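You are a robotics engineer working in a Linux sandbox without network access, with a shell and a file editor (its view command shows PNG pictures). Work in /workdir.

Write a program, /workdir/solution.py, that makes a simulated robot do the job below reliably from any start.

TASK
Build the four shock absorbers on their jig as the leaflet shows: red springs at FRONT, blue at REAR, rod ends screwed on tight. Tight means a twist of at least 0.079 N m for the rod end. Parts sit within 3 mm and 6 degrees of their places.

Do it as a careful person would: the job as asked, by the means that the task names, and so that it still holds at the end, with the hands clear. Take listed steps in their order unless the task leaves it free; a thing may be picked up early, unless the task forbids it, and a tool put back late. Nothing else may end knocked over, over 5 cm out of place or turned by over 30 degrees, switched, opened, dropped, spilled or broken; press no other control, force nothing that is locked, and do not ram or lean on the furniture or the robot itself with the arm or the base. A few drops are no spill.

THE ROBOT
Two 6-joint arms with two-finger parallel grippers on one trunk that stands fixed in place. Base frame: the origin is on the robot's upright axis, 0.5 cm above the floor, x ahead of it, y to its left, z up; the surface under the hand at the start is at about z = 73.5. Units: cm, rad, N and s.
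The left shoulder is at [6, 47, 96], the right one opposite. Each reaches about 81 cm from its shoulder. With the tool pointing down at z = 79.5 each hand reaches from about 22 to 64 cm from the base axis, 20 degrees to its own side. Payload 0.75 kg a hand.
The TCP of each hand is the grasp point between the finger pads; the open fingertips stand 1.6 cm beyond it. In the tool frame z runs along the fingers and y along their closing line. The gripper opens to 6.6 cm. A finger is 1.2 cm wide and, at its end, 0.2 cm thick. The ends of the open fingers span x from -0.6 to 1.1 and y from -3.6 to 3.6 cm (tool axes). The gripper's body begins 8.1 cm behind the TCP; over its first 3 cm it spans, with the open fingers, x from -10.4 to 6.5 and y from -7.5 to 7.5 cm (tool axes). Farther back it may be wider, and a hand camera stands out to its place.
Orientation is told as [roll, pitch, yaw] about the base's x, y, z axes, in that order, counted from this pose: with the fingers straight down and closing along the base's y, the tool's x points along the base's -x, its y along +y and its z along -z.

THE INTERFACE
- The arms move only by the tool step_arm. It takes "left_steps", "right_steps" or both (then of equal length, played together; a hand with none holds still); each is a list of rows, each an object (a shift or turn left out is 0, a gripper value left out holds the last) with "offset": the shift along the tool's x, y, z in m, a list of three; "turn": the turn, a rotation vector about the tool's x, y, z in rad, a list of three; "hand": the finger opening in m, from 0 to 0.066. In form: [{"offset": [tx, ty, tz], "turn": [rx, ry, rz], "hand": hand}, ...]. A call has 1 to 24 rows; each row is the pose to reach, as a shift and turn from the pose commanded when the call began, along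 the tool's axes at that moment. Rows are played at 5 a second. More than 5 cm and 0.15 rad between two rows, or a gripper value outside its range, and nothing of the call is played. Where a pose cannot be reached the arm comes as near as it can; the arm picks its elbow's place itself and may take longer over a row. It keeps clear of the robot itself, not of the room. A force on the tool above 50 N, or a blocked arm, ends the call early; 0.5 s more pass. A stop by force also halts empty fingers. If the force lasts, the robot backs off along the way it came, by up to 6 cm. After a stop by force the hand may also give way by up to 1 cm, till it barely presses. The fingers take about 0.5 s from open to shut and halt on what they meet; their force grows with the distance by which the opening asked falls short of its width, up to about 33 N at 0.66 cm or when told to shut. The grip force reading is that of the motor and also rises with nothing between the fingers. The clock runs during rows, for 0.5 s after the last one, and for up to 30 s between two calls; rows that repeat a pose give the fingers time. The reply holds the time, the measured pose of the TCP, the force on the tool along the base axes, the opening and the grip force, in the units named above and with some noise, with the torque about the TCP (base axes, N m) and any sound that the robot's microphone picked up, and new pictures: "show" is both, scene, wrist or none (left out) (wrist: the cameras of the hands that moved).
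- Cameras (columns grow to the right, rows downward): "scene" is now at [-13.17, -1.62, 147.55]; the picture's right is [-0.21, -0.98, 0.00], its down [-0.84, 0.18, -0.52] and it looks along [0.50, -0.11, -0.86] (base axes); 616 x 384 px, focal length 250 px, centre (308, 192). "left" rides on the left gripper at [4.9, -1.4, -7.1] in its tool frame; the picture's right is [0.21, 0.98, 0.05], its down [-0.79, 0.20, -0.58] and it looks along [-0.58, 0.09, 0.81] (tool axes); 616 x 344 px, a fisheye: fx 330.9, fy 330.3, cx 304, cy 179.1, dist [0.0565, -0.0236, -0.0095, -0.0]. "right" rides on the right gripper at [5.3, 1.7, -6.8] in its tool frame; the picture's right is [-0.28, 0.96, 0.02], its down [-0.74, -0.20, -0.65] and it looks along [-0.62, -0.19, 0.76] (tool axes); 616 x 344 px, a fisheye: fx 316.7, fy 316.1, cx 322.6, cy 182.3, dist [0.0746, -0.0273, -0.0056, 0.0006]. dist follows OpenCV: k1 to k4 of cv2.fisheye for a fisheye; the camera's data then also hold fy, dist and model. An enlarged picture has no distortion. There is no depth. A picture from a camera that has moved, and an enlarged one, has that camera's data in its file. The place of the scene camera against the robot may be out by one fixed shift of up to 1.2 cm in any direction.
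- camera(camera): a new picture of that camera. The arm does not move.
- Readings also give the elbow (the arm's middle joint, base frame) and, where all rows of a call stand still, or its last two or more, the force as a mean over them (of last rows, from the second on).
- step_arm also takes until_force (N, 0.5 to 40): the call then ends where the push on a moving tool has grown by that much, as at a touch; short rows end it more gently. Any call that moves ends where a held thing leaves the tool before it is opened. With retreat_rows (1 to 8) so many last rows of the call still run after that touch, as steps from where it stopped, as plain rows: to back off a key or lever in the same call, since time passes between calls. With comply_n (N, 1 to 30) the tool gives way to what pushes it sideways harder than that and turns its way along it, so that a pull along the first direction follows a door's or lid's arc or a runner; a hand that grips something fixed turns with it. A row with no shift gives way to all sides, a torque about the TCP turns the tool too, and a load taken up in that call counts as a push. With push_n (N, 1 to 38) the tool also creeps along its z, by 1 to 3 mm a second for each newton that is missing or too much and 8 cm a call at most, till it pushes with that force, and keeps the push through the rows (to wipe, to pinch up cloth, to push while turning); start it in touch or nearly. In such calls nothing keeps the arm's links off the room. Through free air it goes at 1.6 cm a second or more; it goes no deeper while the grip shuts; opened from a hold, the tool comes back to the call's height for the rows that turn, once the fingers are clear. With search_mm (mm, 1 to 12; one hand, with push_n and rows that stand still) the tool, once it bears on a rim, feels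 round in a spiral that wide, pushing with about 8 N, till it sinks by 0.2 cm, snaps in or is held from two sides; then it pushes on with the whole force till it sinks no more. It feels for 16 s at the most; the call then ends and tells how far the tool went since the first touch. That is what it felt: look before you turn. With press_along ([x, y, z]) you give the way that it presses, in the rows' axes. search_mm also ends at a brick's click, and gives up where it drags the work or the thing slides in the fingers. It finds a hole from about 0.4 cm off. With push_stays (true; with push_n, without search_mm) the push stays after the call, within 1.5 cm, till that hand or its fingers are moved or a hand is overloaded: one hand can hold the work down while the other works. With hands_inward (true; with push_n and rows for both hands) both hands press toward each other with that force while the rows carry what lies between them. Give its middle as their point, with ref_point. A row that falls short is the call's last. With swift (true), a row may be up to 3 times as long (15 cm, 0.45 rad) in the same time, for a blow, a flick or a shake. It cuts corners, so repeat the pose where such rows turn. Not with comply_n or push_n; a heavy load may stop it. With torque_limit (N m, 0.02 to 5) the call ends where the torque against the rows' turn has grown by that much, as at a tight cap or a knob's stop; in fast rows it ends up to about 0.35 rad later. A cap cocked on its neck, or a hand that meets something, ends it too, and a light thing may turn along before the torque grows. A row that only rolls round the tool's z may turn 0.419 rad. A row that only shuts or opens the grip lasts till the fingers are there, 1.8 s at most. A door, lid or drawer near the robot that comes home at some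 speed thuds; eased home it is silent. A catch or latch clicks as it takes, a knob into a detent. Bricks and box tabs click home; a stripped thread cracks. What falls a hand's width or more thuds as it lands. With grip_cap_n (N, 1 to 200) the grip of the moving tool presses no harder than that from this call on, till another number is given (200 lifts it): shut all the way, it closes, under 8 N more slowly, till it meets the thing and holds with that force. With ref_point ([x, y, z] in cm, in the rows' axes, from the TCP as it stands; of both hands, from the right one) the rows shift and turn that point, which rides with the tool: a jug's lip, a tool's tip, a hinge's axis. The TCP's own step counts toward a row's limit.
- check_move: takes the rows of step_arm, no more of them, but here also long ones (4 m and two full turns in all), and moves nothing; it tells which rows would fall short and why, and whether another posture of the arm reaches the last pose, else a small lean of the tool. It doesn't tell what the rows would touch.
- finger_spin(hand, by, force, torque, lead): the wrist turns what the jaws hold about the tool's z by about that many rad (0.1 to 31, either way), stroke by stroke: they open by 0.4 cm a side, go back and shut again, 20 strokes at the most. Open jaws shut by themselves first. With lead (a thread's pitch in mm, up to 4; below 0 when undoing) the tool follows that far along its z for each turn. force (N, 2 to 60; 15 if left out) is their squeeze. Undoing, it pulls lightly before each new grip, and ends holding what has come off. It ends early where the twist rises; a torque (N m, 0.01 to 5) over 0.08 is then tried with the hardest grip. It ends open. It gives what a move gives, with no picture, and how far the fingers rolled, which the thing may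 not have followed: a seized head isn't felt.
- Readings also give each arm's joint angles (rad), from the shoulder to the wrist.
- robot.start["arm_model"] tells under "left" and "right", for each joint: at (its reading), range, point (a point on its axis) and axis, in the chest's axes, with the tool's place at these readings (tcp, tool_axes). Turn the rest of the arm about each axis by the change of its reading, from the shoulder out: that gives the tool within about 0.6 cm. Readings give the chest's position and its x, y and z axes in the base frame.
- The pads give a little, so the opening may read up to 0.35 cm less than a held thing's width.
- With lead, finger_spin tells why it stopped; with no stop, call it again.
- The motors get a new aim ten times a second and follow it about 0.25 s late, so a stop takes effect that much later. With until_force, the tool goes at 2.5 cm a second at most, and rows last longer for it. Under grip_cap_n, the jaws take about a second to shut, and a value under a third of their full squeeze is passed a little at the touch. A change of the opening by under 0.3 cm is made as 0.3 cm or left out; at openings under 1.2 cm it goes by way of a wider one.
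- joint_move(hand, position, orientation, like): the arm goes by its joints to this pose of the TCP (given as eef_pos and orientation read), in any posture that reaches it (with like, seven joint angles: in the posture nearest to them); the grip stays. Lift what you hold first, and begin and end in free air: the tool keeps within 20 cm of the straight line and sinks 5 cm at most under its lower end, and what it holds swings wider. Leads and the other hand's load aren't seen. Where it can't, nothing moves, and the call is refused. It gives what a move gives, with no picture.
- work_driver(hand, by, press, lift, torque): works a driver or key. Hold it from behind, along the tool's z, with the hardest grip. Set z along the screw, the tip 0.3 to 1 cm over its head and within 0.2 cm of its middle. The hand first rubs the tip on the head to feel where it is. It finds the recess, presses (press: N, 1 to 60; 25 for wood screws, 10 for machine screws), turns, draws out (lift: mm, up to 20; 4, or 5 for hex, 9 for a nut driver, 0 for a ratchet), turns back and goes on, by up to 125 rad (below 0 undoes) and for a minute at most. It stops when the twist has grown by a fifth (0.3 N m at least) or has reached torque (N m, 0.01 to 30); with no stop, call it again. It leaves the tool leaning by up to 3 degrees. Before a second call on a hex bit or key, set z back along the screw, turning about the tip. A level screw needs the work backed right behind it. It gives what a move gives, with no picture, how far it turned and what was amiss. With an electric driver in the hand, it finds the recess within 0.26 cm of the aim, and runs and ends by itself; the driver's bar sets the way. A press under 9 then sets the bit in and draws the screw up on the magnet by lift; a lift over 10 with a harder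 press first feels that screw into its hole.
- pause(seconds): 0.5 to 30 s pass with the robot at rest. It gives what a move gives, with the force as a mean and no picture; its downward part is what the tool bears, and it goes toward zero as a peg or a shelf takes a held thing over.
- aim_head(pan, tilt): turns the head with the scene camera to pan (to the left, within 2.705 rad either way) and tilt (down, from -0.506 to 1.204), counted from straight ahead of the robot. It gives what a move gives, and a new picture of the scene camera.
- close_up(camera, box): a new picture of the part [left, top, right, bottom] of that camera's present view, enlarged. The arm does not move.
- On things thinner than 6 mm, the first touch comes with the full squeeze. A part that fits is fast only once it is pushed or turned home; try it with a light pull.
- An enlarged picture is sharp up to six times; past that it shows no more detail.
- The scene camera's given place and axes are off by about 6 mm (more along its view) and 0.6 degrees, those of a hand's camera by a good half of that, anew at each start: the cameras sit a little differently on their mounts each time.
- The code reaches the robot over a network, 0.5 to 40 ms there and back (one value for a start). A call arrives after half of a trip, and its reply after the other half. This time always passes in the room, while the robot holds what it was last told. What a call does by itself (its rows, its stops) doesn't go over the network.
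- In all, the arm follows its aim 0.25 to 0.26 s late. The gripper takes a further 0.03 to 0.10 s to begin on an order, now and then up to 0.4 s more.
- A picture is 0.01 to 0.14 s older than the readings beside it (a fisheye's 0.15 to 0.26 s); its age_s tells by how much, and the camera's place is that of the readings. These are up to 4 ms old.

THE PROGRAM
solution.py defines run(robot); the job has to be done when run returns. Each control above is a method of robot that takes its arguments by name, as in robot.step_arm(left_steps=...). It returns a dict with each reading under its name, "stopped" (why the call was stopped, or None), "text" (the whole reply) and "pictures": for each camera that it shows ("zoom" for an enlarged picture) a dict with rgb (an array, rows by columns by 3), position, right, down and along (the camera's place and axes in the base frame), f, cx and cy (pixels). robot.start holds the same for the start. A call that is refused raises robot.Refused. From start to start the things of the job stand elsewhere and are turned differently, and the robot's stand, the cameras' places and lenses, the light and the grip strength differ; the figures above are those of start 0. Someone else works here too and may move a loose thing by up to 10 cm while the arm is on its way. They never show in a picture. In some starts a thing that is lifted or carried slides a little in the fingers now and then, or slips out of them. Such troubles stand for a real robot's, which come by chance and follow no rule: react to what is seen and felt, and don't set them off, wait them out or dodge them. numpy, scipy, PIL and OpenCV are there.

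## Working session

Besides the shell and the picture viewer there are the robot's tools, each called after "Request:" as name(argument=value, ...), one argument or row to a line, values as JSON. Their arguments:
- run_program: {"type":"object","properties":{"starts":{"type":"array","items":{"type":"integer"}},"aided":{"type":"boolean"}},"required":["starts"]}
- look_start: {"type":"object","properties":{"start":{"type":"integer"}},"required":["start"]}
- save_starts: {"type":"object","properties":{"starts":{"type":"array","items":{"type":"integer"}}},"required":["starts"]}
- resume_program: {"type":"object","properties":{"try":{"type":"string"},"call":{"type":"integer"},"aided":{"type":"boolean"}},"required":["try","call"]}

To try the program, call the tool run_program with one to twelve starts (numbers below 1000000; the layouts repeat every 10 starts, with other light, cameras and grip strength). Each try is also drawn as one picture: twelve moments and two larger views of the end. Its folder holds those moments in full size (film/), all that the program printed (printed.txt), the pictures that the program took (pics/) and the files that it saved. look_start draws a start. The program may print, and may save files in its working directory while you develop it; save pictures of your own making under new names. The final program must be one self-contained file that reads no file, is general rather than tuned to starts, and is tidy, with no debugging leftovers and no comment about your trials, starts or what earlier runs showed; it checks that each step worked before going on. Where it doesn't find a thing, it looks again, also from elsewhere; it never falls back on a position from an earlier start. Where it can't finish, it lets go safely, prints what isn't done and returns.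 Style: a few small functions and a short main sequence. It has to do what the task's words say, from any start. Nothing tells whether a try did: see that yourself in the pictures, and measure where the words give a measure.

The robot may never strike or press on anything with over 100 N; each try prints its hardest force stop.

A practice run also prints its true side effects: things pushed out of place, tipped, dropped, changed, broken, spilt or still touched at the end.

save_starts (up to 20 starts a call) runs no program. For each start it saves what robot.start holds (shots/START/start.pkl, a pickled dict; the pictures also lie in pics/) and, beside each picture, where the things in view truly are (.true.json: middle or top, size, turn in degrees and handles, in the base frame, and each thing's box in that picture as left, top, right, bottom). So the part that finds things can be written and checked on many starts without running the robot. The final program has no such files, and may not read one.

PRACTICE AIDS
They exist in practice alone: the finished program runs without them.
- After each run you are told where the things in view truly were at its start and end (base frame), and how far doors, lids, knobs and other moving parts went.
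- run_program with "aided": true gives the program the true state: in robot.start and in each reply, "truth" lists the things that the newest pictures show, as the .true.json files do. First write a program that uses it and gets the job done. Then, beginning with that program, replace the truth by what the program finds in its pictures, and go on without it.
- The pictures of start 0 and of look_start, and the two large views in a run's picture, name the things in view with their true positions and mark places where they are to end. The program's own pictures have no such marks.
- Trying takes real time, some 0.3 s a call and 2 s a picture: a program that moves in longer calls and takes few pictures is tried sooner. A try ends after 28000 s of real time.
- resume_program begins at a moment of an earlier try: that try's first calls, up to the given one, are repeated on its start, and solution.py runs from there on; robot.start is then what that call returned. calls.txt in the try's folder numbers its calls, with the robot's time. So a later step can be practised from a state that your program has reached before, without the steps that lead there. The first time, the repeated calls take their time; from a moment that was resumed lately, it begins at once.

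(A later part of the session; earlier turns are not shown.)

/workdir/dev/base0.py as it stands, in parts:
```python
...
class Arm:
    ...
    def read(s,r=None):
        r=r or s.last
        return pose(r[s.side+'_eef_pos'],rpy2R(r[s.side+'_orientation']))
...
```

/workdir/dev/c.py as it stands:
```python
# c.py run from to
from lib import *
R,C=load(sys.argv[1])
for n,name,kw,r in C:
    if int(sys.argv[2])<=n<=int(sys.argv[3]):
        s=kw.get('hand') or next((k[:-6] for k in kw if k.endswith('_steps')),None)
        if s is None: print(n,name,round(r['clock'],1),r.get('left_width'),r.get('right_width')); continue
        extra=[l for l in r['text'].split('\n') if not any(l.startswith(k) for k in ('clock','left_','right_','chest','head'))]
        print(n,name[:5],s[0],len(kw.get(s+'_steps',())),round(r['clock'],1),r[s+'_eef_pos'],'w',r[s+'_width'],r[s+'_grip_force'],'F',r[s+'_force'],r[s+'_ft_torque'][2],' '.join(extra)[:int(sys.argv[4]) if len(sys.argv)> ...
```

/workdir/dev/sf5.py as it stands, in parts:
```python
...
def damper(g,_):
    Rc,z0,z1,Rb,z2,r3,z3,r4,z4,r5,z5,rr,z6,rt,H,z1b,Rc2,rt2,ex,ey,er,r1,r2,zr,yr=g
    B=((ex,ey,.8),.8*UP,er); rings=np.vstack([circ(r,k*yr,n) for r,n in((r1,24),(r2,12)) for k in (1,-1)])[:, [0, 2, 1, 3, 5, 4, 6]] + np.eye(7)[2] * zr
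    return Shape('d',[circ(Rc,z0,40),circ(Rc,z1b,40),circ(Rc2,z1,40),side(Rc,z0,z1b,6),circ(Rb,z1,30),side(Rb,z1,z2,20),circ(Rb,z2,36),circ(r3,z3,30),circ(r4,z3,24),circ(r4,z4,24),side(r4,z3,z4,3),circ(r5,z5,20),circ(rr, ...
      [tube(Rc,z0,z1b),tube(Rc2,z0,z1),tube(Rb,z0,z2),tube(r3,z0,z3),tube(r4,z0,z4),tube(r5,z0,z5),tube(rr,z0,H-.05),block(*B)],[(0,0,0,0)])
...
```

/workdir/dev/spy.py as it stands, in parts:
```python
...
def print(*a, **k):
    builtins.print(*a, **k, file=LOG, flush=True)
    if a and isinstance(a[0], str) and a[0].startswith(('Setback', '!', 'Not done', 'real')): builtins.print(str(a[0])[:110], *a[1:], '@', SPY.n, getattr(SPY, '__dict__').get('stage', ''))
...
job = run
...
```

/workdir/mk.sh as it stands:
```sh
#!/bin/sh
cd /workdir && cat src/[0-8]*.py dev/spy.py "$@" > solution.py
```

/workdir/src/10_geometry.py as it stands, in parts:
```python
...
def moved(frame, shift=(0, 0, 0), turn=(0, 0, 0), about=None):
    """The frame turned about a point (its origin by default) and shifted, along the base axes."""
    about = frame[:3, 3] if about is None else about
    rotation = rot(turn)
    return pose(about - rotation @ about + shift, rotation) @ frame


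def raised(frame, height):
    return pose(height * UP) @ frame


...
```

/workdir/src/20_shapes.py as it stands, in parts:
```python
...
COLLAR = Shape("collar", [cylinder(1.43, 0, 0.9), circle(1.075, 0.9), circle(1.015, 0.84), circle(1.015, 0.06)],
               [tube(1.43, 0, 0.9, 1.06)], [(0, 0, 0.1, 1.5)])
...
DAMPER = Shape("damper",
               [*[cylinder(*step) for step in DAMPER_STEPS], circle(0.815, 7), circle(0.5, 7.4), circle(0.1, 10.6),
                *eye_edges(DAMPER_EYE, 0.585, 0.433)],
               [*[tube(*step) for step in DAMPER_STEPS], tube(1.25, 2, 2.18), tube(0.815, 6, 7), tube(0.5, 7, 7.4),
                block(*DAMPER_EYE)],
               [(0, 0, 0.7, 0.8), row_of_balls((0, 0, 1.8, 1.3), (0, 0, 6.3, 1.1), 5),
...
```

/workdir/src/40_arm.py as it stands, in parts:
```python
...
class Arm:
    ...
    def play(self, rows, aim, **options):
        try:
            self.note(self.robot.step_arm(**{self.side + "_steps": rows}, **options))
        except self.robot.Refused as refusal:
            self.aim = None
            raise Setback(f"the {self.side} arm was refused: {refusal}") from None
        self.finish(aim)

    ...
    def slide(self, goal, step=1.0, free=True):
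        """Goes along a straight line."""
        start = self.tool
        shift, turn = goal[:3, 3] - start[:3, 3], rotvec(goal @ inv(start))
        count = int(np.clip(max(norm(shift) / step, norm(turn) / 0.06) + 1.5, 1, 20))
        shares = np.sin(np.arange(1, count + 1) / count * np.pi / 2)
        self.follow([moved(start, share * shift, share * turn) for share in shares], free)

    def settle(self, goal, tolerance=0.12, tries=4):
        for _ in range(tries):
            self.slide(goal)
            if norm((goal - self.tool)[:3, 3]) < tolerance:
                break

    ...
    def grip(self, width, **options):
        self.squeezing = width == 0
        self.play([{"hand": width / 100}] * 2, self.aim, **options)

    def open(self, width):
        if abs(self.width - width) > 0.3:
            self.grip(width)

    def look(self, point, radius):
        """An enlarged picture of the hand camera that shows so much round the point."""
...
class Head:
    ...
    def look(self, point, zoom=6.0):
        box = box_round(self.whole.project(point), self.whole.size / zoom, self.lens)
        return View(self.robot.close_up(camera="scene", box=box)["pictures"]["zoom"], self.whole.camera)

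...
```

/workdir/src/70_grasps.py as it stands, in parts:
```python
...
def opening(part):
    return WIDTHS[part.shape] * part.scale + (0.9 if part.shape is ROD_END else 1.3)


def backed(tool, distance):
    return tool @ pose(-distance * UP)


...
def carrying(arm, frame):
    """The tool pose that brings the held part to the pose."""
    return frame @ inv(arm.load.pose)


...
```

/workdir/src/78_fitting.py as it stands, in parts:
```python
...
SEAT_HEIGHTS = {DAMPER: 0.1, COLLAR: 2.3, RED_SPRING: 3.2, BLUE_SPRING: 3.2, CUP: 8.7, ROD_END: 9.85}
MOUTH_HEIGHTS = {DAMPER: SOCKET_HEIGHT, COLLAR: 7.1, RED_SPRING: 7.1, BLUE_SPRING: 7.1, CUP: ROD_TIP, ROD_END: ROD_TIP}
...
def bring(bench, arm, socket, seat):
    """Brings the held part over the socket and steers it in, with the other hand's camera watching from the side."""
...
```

Request:
run_program(
  starts=[49,48,46,41],
  aided=true,
)

```text
start 49: the program ran to its end; ended at 627 s after 577 calls; force stops 0; side effects: none; picture: runs/044_start49/film.png
truly, at the start (base frame, cm): damper middle [42.5, 29.2, 79.2], turned -36.0 degrees; preload collar middle [34.5, -35.6, 73.6], turned -155.0 degrees; red coil spring middle [71.9, 17.6, 76.1], turned 79.0 degrees; yellow spring cup middle [39.5, 1.7, 73.8], turned 130.0 degrees; damper middle [48.3, 26.7, 79.2], turned -113.0 degrees; preload collar middle [37.5, -4.7, 73.6], turned -65.0 degrees; red coil spring middle [56.3, 18.0, 76.1], turned -113.0 degrees; yellow spring cup middle [56.8, -42.1, 73.8], turned 103.0 degrees; damper middle [39.9, 23.3, 79.2], turned -6.0 degrees; preload collar middle [60.1, -33.8, 73.6], turned 158.0 degrees; blue coil spring middle [56.8, 6.8, 76.1], turned -19.0 degrees; yellow spring cup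 middle [57.1, -14.7, 73.8], turned -171.0 degrees; damper middle [45.8, 20.8, 79.2], turned -5.0 degrees; preload collar middle [37.6, -14.1, 73.6], turned -85.0 degrees; blue coil spring middle [62.7, 43.0, 76.1], turned -112.0 degrees; yellow spring cup middle [62.0, -21.5, 73.8], turned 153.0 degrees
truly, at the end (base frame, cm): damper middle [53.7, -1.2, 75.1], turned 66.0 degrees; preload collar middle [49.2, -7.6, 75.4], turned -99.0 degrees; red coil spring middle [71.9, 17.6, 76.1], turned 79.0 degrees; yellow spring cup middle [39.5, 1.7, 73.8], turned 130.0 degrees; damper middle [48.3, 26.7, 79.2], turned -113.0 degrees; preload collar middle [51.2, -0.7, 75.4], turned -110.0 degrees; red coil spring middle [56.3, 18.0, 76.1], turned -113.0 degrees; yellow spring cup middle [56.8, -42.1, 73.8], turned 103.0 degrees; damper middle [39.9, 23.3, 79.2], turned -6.0 degrees; preload collar middle [60.1, -33.8, 73.6], turned 158.0 degrees; blue coil spring middle [56.8, 6.8, 76.1], turned -19.0 degrees; yellow spring cup middle [57.1, -14.7, 73.8], turned -171.0 degrees; damper middle [48.3, -7.4, 75.3], turned 62.0 degrees; preload collar middle [37.6, -14.1, 73.6], turned -85.0 degrees; blue coil spring middle [62.7, 43.0, 76.1], turned -112.0 degrees; yellow spring cup middle [62.0, -21.5, 73.8], turned 153.0 degrees
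! table fine @ 218 damper 1 try 0
! gone 1 32 rock @ 445 ready collar 1
! gone 3 2 down @ 563 ready collar 3
! done @ 575 ready collar 3
real time 546 cpu 85 sim 627 @ 575 ready collar 3

start 48: the program ran to its end; ended at 716 s after 647 calls; force stops 0; side effects: none; picture: runs/044_start48/film.png
truly, at the start (base frame, cm): damper middle [43.0, 20.4, 80.3], turned 40.0 degrees; preload collar middle [62.5, -7.0, 75.0], turned 161.0 degrees; red coil spring middle [69.0, 23.3, 77.3], turned -162.0 degrees; damper middle [48.7, 22.5, 80.3], turned -147.0 degrees; preload collar middle [30.8, -16.2, 75.0], turned 91.0 degrees; red coil spring middle [62.1, 24.8, 77.3], turned -94.0 degrees; yellow spring cup middle [57.2, -10.5, 75.1], turned 0.0 degrees; damper middle [45.2, 14.7, 80.3], turned 143.0 degrees; preload collar middle [66.7, -23.5, 75.0], turned 61.0 degrees; blue coil spring middle [60.0, -1.7, 77.3], turned 5.0 degrees; yellow spring cup middle [36.7, -6.7, 75.1], turned 50.0 degrees; damper middle [50.8, 16.8, 80.3], turned -22.0 degrees; preload collar middle [66.7, -37.5, 75.0], turned -46.0 degrees; blue coil spring middle [66.5, 2.3, 77.3], turned -117.0 degrees; yellow spring cup middle [31.5, -5.7, 75.1], turned -26.0 degrees; rod end middle [47.7, -40.2, 76.0], turned 149.0 degrees
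truly, at the end (base frame, cm): damper middle [43.1, 20.4, 80.3], turned 40.0 degrees; red coil spring middle [69.0, 23.3, 77.3], turned -162.0 degrees; yellow spring cup middle [61.0, -39.8, 75.1], turned 77.0 degrees; damper middle [48.8, -16.8, 80.4], turned 85.0 degrees; preload collar middle [50.1, 0.4, 77.0], turned -24.0 degrees; red coil spring middle [62.1, 24.8, 77.3], turned -94.0 degrees; damper middle [50.3, 2.7, 77.9], turned 72.0 degrees; blue coil spring middle [60.0, -1.7, 77.3], turned 5.0 degrees; yellow spring cup middle [36.7, -6.7, 75.1], turned 50.0 degrees; damper middle [50.9, 16.8, 80.3], turned -21.0 degrees; preload collar middle [48.8, -16.7, 77.9], turned 27.0 degrees; blue coil spring middle [66.5, 2.3, 77.3], turned -117.0 degrees; yellow spring cup middle [31.5, -5.7, 75.1], turned -26.0 degrees; rod end middle [48.6, -30.3, 76.7], turned 53.0 degrees; rod end middle [50.1, -34.1, 76.0], turned -162.0 degrees; rod end middle [47.7, -40.2, 76.0], turned 149.0 degrees
! table fine @ 205 damper 1 try 0
Setback: the right arm cannot reach that far @ 243 ready damper 1
! gone 1 0 open @ 330 ready collar 1
Setback: the right arm cannot reach that far @ 379 ready damper 3
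! fine 3 29 @ 632 ready collar 3
! done @ 642 ready collar 3
real time 606 cpu 93 sim 716 @ 642 ready collar 3

start 46: the program ran to its end; ended at 743 s after 663 calls; force stops 0; side effects: none; picture: runs/044_start46/film.png
truly, at the start (base frame, cm): damper middle [44.5, 31.6, 79.3], turned -21.0 degrees; preload collar middle [61.3, -16.2, 74.1], turned 76.0 degrees; red coil spring middle [59.8, 36.1, 76.4], turned 154.0 degrees; yellow spring cup middle [41.9, -3.5, 74.2], turned -125.0 degrees; damper middle [48.6, 36.0, 79.3], turned -147.0 degrees; preload collar middle [54.5, -30.3, 74.1], turned -11.0 degrees; red coil spring middle [65.4, 21.3, 76.4], turned -118.0 degrees; yellow spring cup middle [60.8, 6.1, 74.2], turned 76.0 degrees; damper middle [48.9, 27.5, 79.3], turned -95.0 degrees; preload collar middle [61.4, -36.6, 74.1], turned 15.0 degrees; blue coil spring middle [66.4, 7.6, 76.4], turned -59.0 degrees; yellow spring cup middle [62.2, -7.3, 74.2], turned 71.0 degrees; damper middle [53.0, 31.9, 79.3], turned 63.0 degrees; preload collar middle [48.4, -40.5, 74.1], turned -66.0 degrees; blue coil spring middle [60.0, 17.3, 76.4], turned -104.0 degrees; yellow spring cup middle [32.7, -18.7, 74.2], turned 130.0 degrees
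truly, at the end (base frame, cm): damper middle [44.5, 31.6, 79.3], turned -21.0 degrees; preload collar middle [55.3, -7.2, 77.0], turned 78.0 degrees; red coil spring middle [59.8, 36.1, 76.4], turned 154.0 degrees; yellow spring cup middle [41.9, -3.5, 74.2], turned -125.0 degrees; damper middle [54.3, 1.5, 76.6], turned -170.0 degrees; preload collar middle [54.5, -30.3, 74.1], turned -11.0 degrees; red coil spring middle [65.4, 21.3, 76.4], turned -118.0 degrees; damper middle [48.9, 27.5, 79.3], turned -95.0 degrees; preload collar middle [54.2, 1.2, 76.6], turned -7.0 degrees; blue coil spring middle [66.4, 7.6, 76.4], turned -59.0 degrees; yellow spring cup middle [62.2, -7.3, 74.2], turned 71.0 degrees; damper middle [55.3, -7.2, 79.5], turned 92.0 degrees; preload collar middle [42.8, -45.3, 74.1], turned -63.0 degrees; blue coil spring middle [60.0, 17.3, 76.4], turned -104.0 degrees; yellow spring cup middle [32.7, -18.7, 74.2], turned 130.0 degrees; rod end middle [42.0, -9.3, 74.2], turned -50.0 degrees
! table gone 57 [] @ 204 damper 1 try 0
! gone 1 1 rock @ 324 ready collar 1
! fine 3 29 @ 641 ready collar 3
! done @ 653 ready collar 3
real time 645 cpu 97 sim 743 @ 653 ready collar 3

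start 41: the program ran to its end; ended at 632 s after 627 calls; force stops 0; side effects: none; picture: runs/044_start41/film.png
truly, at the start (base frame, cm): damper middle [36.8, 17.1, 80.7], turned -158.0 degrees; preload collar middle [64.7, 6.8, 75.3], turned 127.0 degrees; red coil spring middle [56.0, 15.3, 77.7], turned -48.0 degrees; yellow spring cup middle [63.9, -39.0, 75.4], turned 142.0 degrees; damper middle [43.0, 17.9, 80.7], turned -122.0 degrees; preload collar middle [66.4, -24.6, 75.3], turned 149.0 degrees; red coil spring middle [62.2, 1.8, 77.7], turned -42.0 degrees; yellow spring cup middle [56.8, -37.3, 75.4], turned -12.0 degrees; damper middle [37.6, 10.9, 80.7], turned -22.0 degrees; preload collar middle [52.6, -41.0, 75.3], turned -19.0 degrees; blue coil spring middle [50.9, 28.7, 77.7], turned -145.0 degrees; yellow spring cup middle [72.1, -21.2, 75.4], turned -157.0 degrees; damper middle [43.8, 11.7, 80.7], turned 143.0 degrees; preload collar middle [65.0, -7.9, 75.3], turned -88.0 degrees; blue coil spring middle [52.3, 24.6, 77.7], turned -109.0 degrees; yellow spring cup middle [42.5, -10.2, 75.4], turned -178.0 degrees
truly, at the end (base frame, cm): damper middle [36.8, 17.1, 80.7], turned -157.0 degrees; red coil spring middle [56.0, 15.3, 77.7], turned -48.0 degrees; yellow spring cup middle [63.9, -39.0, 75.4], turned 142.0 degrees; damper middle [43.0, 17.9, 80.7], turned -122.0 degrees; red coil spring middle [62.2, 1.8, 77.7], turned -42.0 degrees; yellow spring cup middle [56.8, -37.3, 75.4], turned -12.0 degrees; damper middle [53.8, -11.2, 77.9], turned -88.0 degrees; preload collar middle [53.9, -12.8, 77.7], turned -177.0 degrees; blue coil spring middle [50.9, 28.7, 77.7], turned -145.0 degrees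; damper middle [53.4, -3.3, 80.9], turned 92.0 degrees; blue coil spring middle [52.3, 24.6, 77.7], turned -109.0 degrees; yellow spring cup middle [42.5, -10.2, 75.4], turned -178.0 degrees; rod end middle [50.8, -22.2, 75.3], turned 88.0 degrees; rod end middle [45.6, -31.9, 77.0], turned -9.0 degrees; lower gear case middle [47.0, -61.6, 77.1], turned -139.0 degrees; grey cell frame middle [54.7, 71.8, 75.6], turned -88.0 degrees
! table fine @ 207 damper 1 try 0
Setback: the collar is not where it was expected @ 271 collar 1 try 0
! fine 1 44 @ 500 ready collar 1
! gone 3 5 open @ 616 ready collar 3
! done @ 626 ready collar 3
real time 565 cpu 73 sim 632 @ 626 ready collar 3
```

```bash
cd /workdir/runs; for s in 49 48 46 41; do echo == $s; grep -E "^[0-9]+ (down|open|rock|table)|^! " 044_start$s/log.txt | grep -B3 -E "gone|stop" | cut -c1-170; done; echo; grep -E "^[0-9]+ (open|rock)" 044_start*/log.txt | grep -vE "\], 0, .*\], 0, " | cut -c1-200; cd ../dev; python3 c.py 044_start46 198 204 0; python3 c.py 044_start46 319 324 0;  python3 c.py 044_start49 438 445 0
```

```text
== 49
30 rock [0.01 0.09 3.11] 3.29 [('damp', [50.2, 3.4, 79.4], 0, 89.0), ('prel', [50.2, 3.4, 76.7], 0, -145.0)] 437
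31 rock [-0.28 -0.27  3.02] 3.25 [('damp', [50.2, 3.4, 79.4], 0, 89.0), ('prel', [50.2, 3.4, 76.7], 0, -144.0)] 441
32 rock [-0.01 -0.09  2.99] 3.32 [] 445
! gone 1 32 rock
--
1 down [-0.12  0.08  2.85] 2.76 [('prel', [49.8, -10.5, 79.4], 1, 81.0), ('damp', [49.8, -10.5, 79.4], 2, 89.0)] 557
1 open [-0.22  0.1   2.81] 4.15 [('prel', [50.0, -10.5, 76.7], 0, 83.0), ('damp', [50.0, -10.6, 79.4], 0, 89.0)] 559
2 down [0.04 0.04 2.81] 0.0 [] 563
! gone 3 2 down
== 48
! table fine
0 down [ 0.04 -0.02  2.89] 2.64 [('prel', [49.9, -3.4, 80.8], 0, -49.0), ('damp', [49.9, -3.4, 80.5], 1, 85.0)] 328
0 open [0.02 0.   2.89] 4.03 [] 330
! gone 1 0 open
== 46
30 table [('prel', [47.8, -40.2, 74.1], 0, -60.0)]
40 table [('prel', [47.7, -40.2, 74.1], 0, -60.0)]
50 table [('prel', [47.6, -40.3, 74.1], 0, -60.0)]
! table gone 57 []
0 down [ 0.01 -0.06  2.63] 2.55 [('damp', [54.9, 5.9, 79.5], 0, 92.0), ('prel', [54.9, 5.9, 79.6], 0, 31.0)] 318
0 open [ 0.05 -0.11  2.55] 4.03 [('damp', [54.9, 5.9, 79.5], 0, 92.0), ('prel', [54.9, 5.9, 77.0], 0, 31.0)] 320
1 rock [ 0.08 -0.21  3.18] 3.15 [('prel', [54.6, 4.9, 77.4], 29, 28.0)] 324
! gone 1 1 rock
== 41
4 open [-0.07 -0.02  2.81] 4.13 [('damp', [53.9, -17.0, 80.9], 0, -88.0), ('prel', [53.9, -17.1, 78.3], 0, -150.0)] 609
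5 down [-0.21 -0.05  2.69] 2.74 [('damp', [53.6, -17.1, 81.2], 3, -88.0), ('prel', [53.6, -17.1, 80.9], 2, -149.0)] 614
5 open [-0.28 -0.08  2.76] 4.13 [] 616
! gone 3 5 open

044_start41/log.txt:29 rock [-0.2  -0.07  3.2 ] 3.22 [('prel', [53.5, -2.9, 78.9], 10, -148.0), ('damp', [53.4, -2.6, 81.2], 8, 92.0)] 440
044_start41/log.txt:5 open [-0.28 -0.08  2.76] 4.13 [] 616
044_start46/log.txt:1 rock [ 0.08 -0.21  3.18] 3.15 [('prel', [54.6, 4.9, 77.4], 29, 28.0)] 324
044_start46/log.txt:4 open [-0.04  0.09  2.96] 3.96 [('prel', [55.0, -7.9, 77.6], 19, 96.0), ('damp', [54.6, -8.6, 79.9], 19, 92.0)] 479
044_start48/log.txt:0 open [0.02 0.   2.89] 4.03 [] 330
044_start48/log.txt:7 open [0.05 0.03 2.96] 3.96 [('damp', [48.9, -16.5, 80.5], 3, 85.0), ('prel', [48.9, -16.6, 78.0], 2, -98.0)] 491
044_start49/log.txt:32 rock [-0.01 -0.09  2.99] 3.32 [] 445
198 step_ r 2 228.1 [48.32, -39.57, 75.57] w 4.03 0.1 F [-5.3, -1.9, -0.1] 0.04 
199 step_ r 2 229.2 [48.31, -39.56, 75.57] w 2.52 32.2 F [-4.6, -0.7, 0.3] 0.08 
200 step_ r 2 230.4 [48.31, -39.56, 75.57] w 4.03 0.1 F [1.2, 1.5, 0.5] -0.06 
201 step_ r 2 231.7 [48.4, -39.53, 75.54] w 2.44 32.2 F [10.2, 3.7, 0.0] -0.07 
202 step_ r 2 233.7 [48.34, -39.48, 75.55] w 3.92 0.0 F [-5.0, -0.3, 1.9] 0.1 
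203 step_ r 2 234.8 [48.38, -39.48, 75.53] w 0.0 23.5 F [4.4, 1.8, 0.1] -0.07 
319 step_ r 2 370.0 [54.47, 5.54, 81.0] w 4.03 0.0 F [-13.5, -15.6, 4.6] -0.05 
321 step_ r 2 371.2 [54.39, 5.6, 81.0] w 1.74 31.5 F [-10.2, -10.0, 3.7] 0.01 
322 step_ r 4 372.5 [54.43, 5.47, 81.5] w 1.74 32.1 F [18.9, 22.1, -6.5] 0.0 
323 step_ r 2 373.7 [54.5, 5.44, 81.63] w 3.15 0.2 F [18.8, 20.2, -5.0] -0.04 
438 step_ l 2 445.4 [49.28, 2.47, 81.42] w 1.86 33.4 F [-8.0, 7.9, 3.9] 0.01 
439 step_ l 3 446.5 [49.26, 2.43, 81.43] w 1.86 33.2 F [-9.6, 13.0, 4.3] 0.01 
440 step_ l 2 447.6 [48.99, 2.1, 81.35] w 3.25 0.1 F [-12.8, 14.7, 1.2] 0.04 
442 step_ l 2 448.8 [49.0, 2.1, 81.35] w 1.92 32.7 F [-7.0, 6.7, 2.5] 0.03 
443 step_ l 3 449.9 [49.1, 2.16, 81.34] w 1.92 32.7 F [-14.0, 13.2, 2.8] -0.02 
444 step_ l 2 451.1 [49.26, 2.3, 81.31] w 3.32 0.1 F [-12.5, 11.7, 2.5] -0.02 
```

```bash
cd /workdir/dev; cat > m7.py <<'EOF'
LIMIT=1500; IDLE=200
STEPS = [(DAMPER, 1), (COLLAR, 1), (DAMPER, 3), (COLLAR, 3)]
rng = np.random.default_rng(1)
def state_at(cam, point):
    cam.look(point, 7)
    return [(t['name'][:4], t['centre'], t.get('tilt'), t['yaw']) for t in SPY.truth if norm((t['centre'] - point)[:2]) < 2]
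def bring_forward(bench): pass
def fit(bench, arm, socket, seat, slide, _fit=fit):
    if seat.shape is not COLLAR: return _fit(bench, arm, socket, seat, slide)
    other = bench.other(arm); damper = bench.stacks[socket][0]
    mouth = bring(bench, arm, socket, seat)
    home = carrying(arm, raised(mouth, (SEAT_HEIGHTS[COLLAR] - MOUTH_HEIGHTS[COLLAR]) * bench.scale))
    arm.load = None; bench.stacks[socket].append(seat)
    def gone(stage, k):
        near = state_at(other, damper.middle)
        print(k, stage, (arm.tool - home)[:3, 3], arm.width, near, SPY.n, SPY.clock)
        if any(t[0] == 'damp' for t in near): return False
        print('! gone', socket, k, stage)
        return True
    try:
        for k in range(30):
            side = np.r_[rng.normal(0, .05, 2), 0] * (k > 0)
            if k:
                arm.settle(raised(home, .15), .1, 2); arm.grip(0)
            arm.slide(moved(raised(home, 3.3 * bench.scale), side), 1, free=False)
            w = arm.width; arm.grip(w - .1)
            if gone('down', k): break
            arm.play([{"hand": x / 100, "offset": [0, 0, z]} for x, z in ((w + .5, -.0003), (1, 0), (1, 0), (1, 0), (1, 0))], arm.aim)
            if gone('pulse', k): break
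            arm.grip(opening(seat))
            if gone('open', k): break
        else: print('! fine', socket, k)
    except Setback as e: print('! stop', k, e)
    arm.grip(opening(seat)); arm.slide(backed(arm.tool, 3), 1.5)
def main(robot):
    job(robot); print('! done')
EOF
cd ..; ./mk.sh dev/m7.py
```

```text
(no output)
```

Request:
run_program(
  starts=[49,48,46,41],
  aided=true,
)

```text
start 49: the program ran to its end; ended at 626 s after 569 calls; force stops 1, the hardest at 50 N; side effects: none; picture: runs/045_start49/film.png
truly, at the start (base frame, cm): damper middle [42.5, 29.2, 79.2], turned -36.0 degrees; preload collar middle [34.5, -35.6, 73.6], turned -155.0 degrees; red coil spring middle [71.9, 17.6, 76.1], turned 79.0 degrees; yellow spring cup middle [39.5, 1.7, 73.8], turned 130.0 degrees; damper middle [48.3, 26.7, 79.2], turned -113.0 degrees; preload collar middle [37.5, -4.7, 73.6], turned -65.0 degrees; red coil spring middle [56.3, 18.0, 76.1], turned -113.0 degrees; yellow spring cup middle [56.8, -42.1, 73.8], turned 103.0 degrees; damper middle [39.9, 23.3, 79.2], turned -6.0 degrees; preload collar middle [60.1, -33.8, 73.6], turned 158.0 degrees; blue coil spring middle [56.8, 6.8, 76.1], turned -19.0 degrees; yellow spring cup middle [57.1, -14.7, 73.8], turned -171.0 degrees; damper middle [45.8, 20.8, 79.2], turned -5.0 degrees; preload collar middle [37.6, -14.1, 73.6], turned -85.0 degrees; blue coil spring middle [62.7, 43.0, 76.1], turned -112.0 degrees; yellow spring cup middle [62.0, -21.5, 73.8], turned 153.0 degrees
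truly, at the end (base frame, cm): damper middle [57.2, 0.2, 74.5], turned -82.0 degrees; preload collar middle [34.5, -35.6, 73.6], turned -155.0 degrees; red coil spring middle [71.9, 17.6, 76.1], turned 79.0 degrees; yellow spring cup middle [39.5, 1.7, 73.8], turned 130.0 degrees; damper middle [48.3, 26.7, 79.2], turned -113.0 degrees; preload collar middle [56.5, 0.0, 74.7], turned 144.0 degrees; red coil spring middle [56.3, 18.0, 76.1], turned -113.0 degrees; yellow spring cup middle [56.8, -42.1, 73.8], turned 103.0 degrees; damper middle [39.9, 23.3, 79.2], turned -6.0 degrees; preload collar middle [60.1, -33.8, 73.6], turned 158.0 degrees; blue coil spring middle [56.8, 6.8, 76.1], turned -19.0 degrees; yellow spring cup middle [57.1, -14.7, 73.8], turned -171.0 degrees; damper middle [49.7, -4.9, 76.3], turned 89.0 degrees; preload collar middle [49.8, -7.4, 76.1], turned 174.0 degrees; blue coil spring middle [62.7, 43.0, 76.1], turned -112.0 degrees; yellow spring cup middle [62.0, -21.5, 73.8], turned 153.0 degrees
! stop 12 the left arm was stopped: stopped in row 1 (left hand): the force on the tool passed its limit at 50 N (the readings are from after the stop); the commanded pose is now the measured one @ 298 ready collar 1
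! gone 3 15 pulse @ 555 ready collar 3
! done @ 567 ready collar 3
real time 563 cpu 86 sim 626 @ 567 ready collar 3

start 48: the program ran to its end; ended at 415 s after 350 calls; force stops 0; side effects: none; picture: runs/045_start48/film.png
truly, at the start (base frame, cm): damper middle [43.0, 20.4, 80.3], turned 40.0 degrees; preload collar middle [62.5, -7.0, 75.0], turned 161.0 degrees; red coil spring middle [69.0, 23.3, 77.3], turned -162.0 degrees; damper middle [48.7, 22.5, 80.3], turned -147.0 degrees; preload collar middle [30.8, -16.2, 75.0], turned 91.0 degrees; red coil spring middle [62.1, 24.8, 77.3], turned -94.0 degrees; yellow spring cup middle [57.2, -10.5, 75.1], turned 0.0 degrees; damper middle [45.2, 14.7, 80.3], turned 143.0 degrees; preload collar middle [66.7, -23.5, 75.0], turned 61.0 degrees; blue coil spring middle [60.0, -1.7, 77.3], turned 5.0 degrees; yellow spring cup middle [36.7, -6.7, 75.1], turned 50.0 degrees; damper middle [50.8, 16.8, 80.3], turned -22.0 degrees; preload collar middle [66.7, -37.5, 75.0], turned -46.0 degrees; blue coil spring middle [66.5, 2.3, 77.3], turned -117.0 degrees; yellow spring cup middle [31.5, -5.7, 75.1], turned -26.0 degrees; rod end middle [47.7, -40.2, 76.0], turned 149.0 degrees
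truly, at the end (base frame, cm): damper middle [43.0, 20.3, 80.3], turned 40.0 degrees; red coil spring middle [69.0, 23.3, 77.3], turned -162.0 degrees; yellow spring cup middle [61.0, -39.8, 75.1], turned 77.0 degrees; damper middle [59.0, -17.7, 75.7], turned -92.0 degrees; preload collar middle [36.9, -3.9, 75.9], turned -7.0 degrees; red coil spring middle [62.1, 24.8, 77.3], turned -94.0 degrees; damper middle [37.5, -6.3, 75.6], turned -146.0 degrees; blue coil spring middle [60.0, -1.7, 77.3], turned 5.0 degrees; yellow spring cup middle [35.3, -6.6, 75.1], turned 54.0 degrees; damper middle [50.9, 16.8, 80.3], turned -21.0 degrees; preload collar middle [56.5, -17.5, 75.9], turned 91.0 degrees; blue coil spring middle [66.5, 2.3, 77.3], turned -117.0 degrees; yellow spring cup middle [31.5, -5.7, 75.1], turned -26.0 degrees; rod end middle [48.6, -30.3, 76.7], turned 53.0 degrees; rod end middle [50.1, -34.1, 76.0], turned -162.0 degrees; rod end middle [47.7, -40.2, 76.0], turned 149.0 degrees
! gone 1 2 pulse @ 199 ready collar 1
Setback: the collar is not where it was expected @ 272 collar 3 try 0
! gone 3 1 open @ 337 ready collar 3
! done @ 346 ready collar 3
real time 397 cpu 90 sim 415 @ 346 ready collar 3

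start 46: the program ran to its end; ended at 811 s after 716 calls; force stops 0; side effects: none; picture: runs/045_start46/film.png
truly, at the start (base frame, cm): damper middle [44.5, 31.6, 79.3], turned -21.0 degrees; preload collar middle [61.3, -16.2, 74.1], turned 76.0 degrees; red coil spring middle [59.8, 36.1, 76.4], turned 154.0 degrees; yellow spring cup middle [41.9, -3.5, 74.2], turned -125.0 degrees; damper middle [48.6, 36.0, 79.3], turned -147.0 degrees; preload collar middle [54.5, -30.3, 74.1], turned -11.0 degrees; red coil spring middle [65.4, 21.3, 76.4], turned -118.0 degrees; yellow spring cup middle [60.8, 6.1, 74.2], turned 76.0 degrees; damper middle [48.9, 27.5, 79.3], turned -95.0 degrees; preload collar middle [61.4, -36.6, 74.1], turned 15.0 degrees; blue coil spring middle [66.4, 7.6, 76.4], turned -59.0 degrees; yellow spring cup middle [62.2, -7.3, 74.2], turned 71.0 degrees; damper middle [53.0, 31.9, 79.3], turned 63.0 degrees; preload collar middle [48.4, -40.5, 74.1], turned -66.0 degrees; blue coil spring middle [60.0, 17.3, 76.4], turned -104.0 degrees; yellow spring cup middle [32.7, -18.7, 74.2], turned 130.0 degrees
truly, at the end (base frame, cm): damper middle [44.5, 31.6, 79.3], turned -21.0 degrees; preload collar middle [61.3, -16.2, 74.1], turned 76.0 degrees; red coil spring middle [59.8, 36.1, 76.4], turned 154.0 degrees; yellow spring cup middle [41.9, -3.5, 74.2], turned -125.0 degrees; damper middle [63.5, 13.5, 74.7], turned -157.0 degrees; preload collar middle [54.5, -30.3, 74.1], turned -11.0 degrees; red coil spring middle [65.4, 21.3, 76.4], turned -118.0 degrees; yellow spring cup middle [61.7, -3.4, 74.2], turned 76.0 degrees; damper middle [48.9, 27.5, 79.3], turned -95.0 degrees; preload collar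 middle [63.6, 11.0, 75.0], turned -172.0 degrees; blue coil spring middle [66.4, 7.6, 76.4], turned -59.0 degrees; yellow spring cup middle [62.2, -7.3, 74.2], turned 71.0 degrees; damper middle [55.3, -7.2, 79.5], turned 92.0 degrees; preload collar middle [55.3, -7.2, 77.0], turned 76.0 degrees; blue coil spring middle [60.2, 17.7, 76.4], turned -101.0 degrees; yellow spring cup middle [32.7, -18.7, 74.2], turned 130.0 degrees
! gone 1 7 pulse @ 228 ready collar 1
Setback: the left arm cannot reach that far @ 303 ready damper 3
! fine 3 29 @ 698 ready collar 3
! done @ 710 ready collar 3
real time 755 cpu 107 sim 811 @ 710 ready collar 3

start 41: the program ran to its end; ended at 634 s after 598 calls; force stops 0; side effects: none; picture: runs/045_start41/film.png
truly, at the start (base frame, cm): damper middle [36.8, 17.1, 80.7], turned -158.0 degrees; preload collar middle [64.7, 6.8, 75.3], turned 127.0 degrees; red coil spring middle [56.0, 15.3, 77.7], turned -48.0 degrees; yellow spring cup middle [63.9, -39.0, 75.4], turned 142.0 degrees; damper middle [43.0, 17.9, 80.7], turned -122.0 degrees; preload collar middle [66.4, -24.6, 75.3], turned 149.0 degrees; red coil spring middle [62.2, 1.8, 77.7], turned -42.0 degrees; yellow spring cup middle [56.8, -37.3, 75.4], turned -12.0 degrees; damper middle [37.6, 10.9, 80.7], turned -22.0 degrees; preload collar middle [52.6, -41.0, 75.3], turned -19.0 degrees; blue coil spring middle [50.9, 28.7, 77.7], turned -145.0 degrees; yellow spring cup middle [72.1, -21.2, 75.4], turned -157.0 degrees; damper middle [43.8, 11.7, 80.7], turned 143.0 degrees; preload collar middle [65.0, -7.9, 75.3], turned -88.0 degrees; blue coil spring middle [52.3, 24.6, 77.7], turned -109.0 degrees; yellow spring cup middle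 [42.5, -10.2, 75.4], turned -178.0 degrees
truly, at the end (base frame, cm): damper middle [36.8, 17.1, 80.7], turned -158.0 degrees; red coil spring middle [56.0, 15.3, 77.7], turned -48.0 degrees; yellow spring cup middle [63.9, -39.0, 75.4], turned 142.0 degrees; damper middle [43.0, 17.8, 80.7], turned -122.0 degrees; red coil spring middle [62.2, 1.8, 77.7], turned -42.0 degrees; yellow spring cup middle [56.8, -37.3, 75.4], turned -12.0 degrees; damper middle [44.4, -10.1, 76.0], turned 18.0 degrees; preload collar middle [53.9, -17.0, 78.3], turned 64.0 degrees; blue coil spring middle [50.9, 28.7, 77.7], turned -145.0 degrees; damper middle [53.8, -17.0, 80.9], turned 92.0 degrees; blue coil spring middle [52.3, 24.6, 77.7], turned -109.0 degrees; yellow spring cup middle [41.9, -10.4, 75.4], turned -177.0 degrees; rod end middle [50.8, -22.2, 75.3], turned 88.0 degrees; rod end middle [45.6, -31.9, 77.0], turned -9.0 degrees; lower gear case middle [47.0, -61.6, 77.1], turned -139.0 degrees; grey cell frame middle [54.7, 71.8, 75.6], turned -88.0 degrees
! gone 1 4 open @ 224 ready collar 1
! fine 3 29 @ 583 ready collar 3
! done @ 594 ready collar 3
real time 580 cpu 76 sim 634 @ 594 ready collar 3
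```

```bash
cd /workdir/runs; for s in 49 48 46 41; do echo == $s; grep -E "^[0-9]+ (down|open|pulse)|^! " 045_start$s/log.txt | grep -B3 -E "gone|stop" | cut -c1-170; done; echo; grep -E "^[0-9]+ (open)" 045_start*/log.txt | grep -vE "\], 0, .*\], 0, " | cut -c1-200; echo; grep -hE "^[0-9]+ (pulse)" 045_start*/log.txt | awk 'NR%5==0' | cut -c1-150
```

```text
== 49
11 down [0.12 0.04 3.31] 2.82 [('damp', [50.2, 3.5, 79.4], 1, 89.0), ('prel', [50.2, 3.5, 79.8], 0, -143.0)] 291 304.9
11 pulse [0.13 0.05 3.32] 1.89 [('damp', [50.3, 3.5, 79.4], 1, 89.0), ('prel', [50.3, 3.5, 76.8], 1, -117.0)] 293 306.9
11 open [0.15 0.06 3.32] 4.19 [('damp', [50.2, 3.4, 79.4], 0, 89.0), ('prel', [50.2, 3.4, 76.7], 0, -117.0)] 295 308.1
! stop 12 the left arm was stopped: stopped in row 1 (left hand): the force on the tool passed its limit at 50 N (the readings are from after the stop); the commanded pos
--
14 open [0.04 0.03 3.41] 4.15 [('damp', [50.0, -10.6, 79.4], 0, 89.0), ('prel', [50.0, -10.6, 76.7], 0, 107.0)] 547 601.6
15 down [0.15 0.14 3.44] 2.76 [('damp', [50.2, -10.4, 79.4], 3, 89.0), ('prel', [50.2, -10.4, 80.0], 0, 107.0)] 553 608.4
15 pulse [0.11 0.22 3.57] 0.93 [] 555 610.4
! gone 3 15 pulse
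== 48
1 open [0.01 0.13 3.52] 4.07 [('prel', [50.0, -3.5, 77.9], 0, -45.0), ('damp', [49.9, -3.5, 80.4], 0, 85.0)] 191 219.2
2 down [0.13 0.13 3.43] 2.66 [('prel', [50.0, -3.4, 81.8], 8, -29.0), ('damp', [50.0, -3.4, 80.5], 1, 86.0)] 197 225.8
2 pulse [0.07 0.05 3.43] 0.92 [] 199 227.8
! gone 1 2 pulse
--
1 down [-0.16 -0.05  2.92] 1.8 [('damp', [48.6, -16.9, 82.7], 1, -94.0), ('prel', [48.6, -16.9, 80.2], 1, 39.0)] 333 399.1
1 pulse [-0.16 -0.05  2.94] 1.78 [('damp', [48.7, -16.8, 81.6], 5, -94.0), ('prel', [48.5, -16.8, 79.1], 5, 40.0)] 335 400.7
1 open [-0.11 -0.12  2.97] 3.98 [] 337 402.2
! gone 3 1 open
== 46
6 open [-0.07 -0.04  3.19] 3.92 [('damp', [54.9, 5.9, 79.5], 0, -88.0), ('prel', [54.9, 5.9, 77.0], 0, 33.0)] 220 242.6
7 down [-0.04 -0.17  3.  ] 2.55 [('damp', [54.6, 5.6, 80.6], 4, -86.0), ('prel', [54.6, 5.5, 81.2], 5, 58.0)] 226 249.8
7 pulse [-0.06 -0.16  3.04] 0.96 [] 228 251.8
! gone 1 7 pulse
== 41
4 down [0.08 0.07 3.44] 2.77 [('prel', [53.5, -3.2, 81.7], 0, 163.0), ('damp', [53.5, -3.3, 80.9], 0, 92.0)] 220 250.2
4 pulse [0.11 0.04 3.52] 1.74 [('prel', [53.2, -3.6, 78.6], 9, 152.0), ('damp', [52.9, -3.9, 81.1], 9, 92.0)] 222 252.0
4 open [0.18 0.1  3.78] 4.14 [] 224 253.1
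! gone 1 4 open

045_start41/log.txt:4 open [0.18 0.1  3.78] 4.14 [] 224 253.1
045_start48/log.txt:1 open [-0.11 -0.12  2.97] 3.98 [] 337 402.2

4 pulse [0.11 0.04 3.52] 1.74 [('prel', [53.2, -3.6, 78.6], 9, 152.0), ('damp', [52.9, -3.9, 81.1], 9, 92.0)] 222 252.0
4 pulse [0.   0.06 3.43] 1.82 [('prel', [53.8, -17.0, 78.3], 0, 28.0), ('damp', [53.8, -17.0, 80.9], 0, 92.0)] 335 373.6
9 pulse [0.01 0.1  3.4 ] 1.82 [('prel', [53.9, -17.0, 78.4], 1, 22.0), ('damp', [53.8, -17.0, 81.0], 1, 92.0)] 384 422.1
14 pulse [-0.1   0.11  3.38] 1.82 [('prel', [53.8, -17.0, 78.4], 2, 46.0), ('damp', [53.8, -16.9, 81.0], 2, 91.0)] 434 472.6
19 pulse [0.09 0.02 3.31] 1.82 [('prel', [53.8, -17.1, 78.3], 0, 85.0), ('damp', [53.9, -17.1, 80.9], 0, 92.0)] 484 523.5
24 pulse [0.06 0.02 3.33] 1.82 [('prel', [53.8, -17.0, 78.3], 0, 86.0), ('damp', [53.9, -17.0, 80.9], 0, 92.0)] 533 572.6
29 pulse [0.21 0.19 3.62] 1.82 [('prel', [53.8, -17.0, 78.3], 0, 64.0), ('damp', [53.8, -17.0, 80.9], 0, 92.0)] 581 618.8
4 pulse [0.12 0.1  3.32] 1.74 [('damp', [54.9, 6.0, 79.5], 0, -88.0), ('prel', [54.9, 6.0, 77.0], 0, 35.0)] 199 221.6
1 pulse [-0.03  0.12  3.41] 1.74 [('damp', [55.2, -7.1, 79.5], 1, 92.0), ('prel', [55.2, -7.1, 77.0], 1, 104.0)] 420 516.3
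6 pulse [-0.02  0.07  3.23] 1.74 [('damp', [55.3, -7.1, 79.5], 1, 92.0), ('prel', [55.3, -7.1, 77.0], 1, 105.0)] 468 565.2
11 pulse [-0.01  0.06  3.26] 1.74 [('damp', [55.3, -7.1, 79.5], 0, 92.0), ('prel', [55.3, -7.2, 77.0], 0, 116.0)] 518 616.0
16 pulse [ 0.02 -0.01  3.07] 1.74 [('damp', [55.3, -7.2, 79.5], 0, 92.0), ('prel', [55.3, -7.2, 77.0], 0, 90.0)] 568 665.9
21 pulse [-0.   -0.05  3.17] 1.74 [('damp', [55.3, -7.2, 79.5], 0, 92.0), ('prel', [55.3, -7.2, 77.0], 0, 80.0)] 618 715.1
26 pulse [-0.08 -0.04  3.24] 1.74 [('damp', [55.3, -7.2, 79.5], 0, 92.0), ('prel', [55.3, -7.2, 77.0], 0, 78.0)] 666 762.9
1 pulse [0.03 0.15 3.51] 1.76 [('prel', [49.8, -3.5, 78.0], 1, -45.0), ('damp', [49.8, -3.5, 80.5], 1, 85.0)] 189 218.0
1 pulse [0.08 0.06 3.43] 1.86 [('damp', [50.3, 3.5, 79.4], 1, 89.0), ('prel', [50.3, 3.5, 76.8], 1, -97.0)] 194 208.8
6 pulse [ 0.06 -0.16  3.51] 1.86 [('damp', [50.1, 3.4, 79.4], 1, 89.0), ('prel', [50.1, 3.4, 76.8], 1, -145.0)] 244 257.8
11 pulse [0.13 0.05 3.32] 1.89 [('damp', [50.3, 3.5, 79.4], 1, 89.0), ('prel', [50.3, 3.5, 76.8], 1, -117.0)] 293 306.9
4 pulse [0.08 0.1  3.51] 1.86 [('damp', [49.9, -10.5, 79.4], 0, 89.0), ('prel', [50.0, -10.5, 76.8], 0, 98.0)] 448 506.0
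9 pulse [0.15 0.06 3.54] 1.86 [('damp', [50.0, -10.6, 79.4], 0, 89.0), ('prel', [50.0, -10.6, 76.8], 0, 99.0)] 496 552.8
14 pulse [0.03 0.03 3.41] 1.86 [('damp', [50.0, -10.6, 79.4], 1, 89.0), ('prel', [50.0, -10.6, 76.7], 1, 107.0)] 545 600.5
```

```bash
cd /workdir/dev; python3 - <<'EOF'
s=open('m7.py').read()
a=s.index("            if k:\n"); b=s.index("        else: print('! fine'")
s=s[:a]+"""            if k:
                arm.settle(raised(home, .2), .1, 2); arm.grip(0, grip_cap_n=3); arm.grip(0, grip_cap_n=200); arm.slide(raised(home, .8), 1, free=False)
            arm.slide(moved(raised(home, .1), side), .5, free=False)
            if gone('down', k): break
            arm.grip(0, grip_cap_n=2)
            arm.slide(moved(raised(home, -.2), side), .1, free=False)
            if gone('press', k): break
            arm.play([{"hand": (arm.width + x) / 100} for x in (.3, .6)], arm.aim)
            if gone('open', k): break
"""+s[b:]
open('m7.py','w').write(s)
EOF
cd ..; ./mk.sh dev/m7.py
```

```text
(no output)
```

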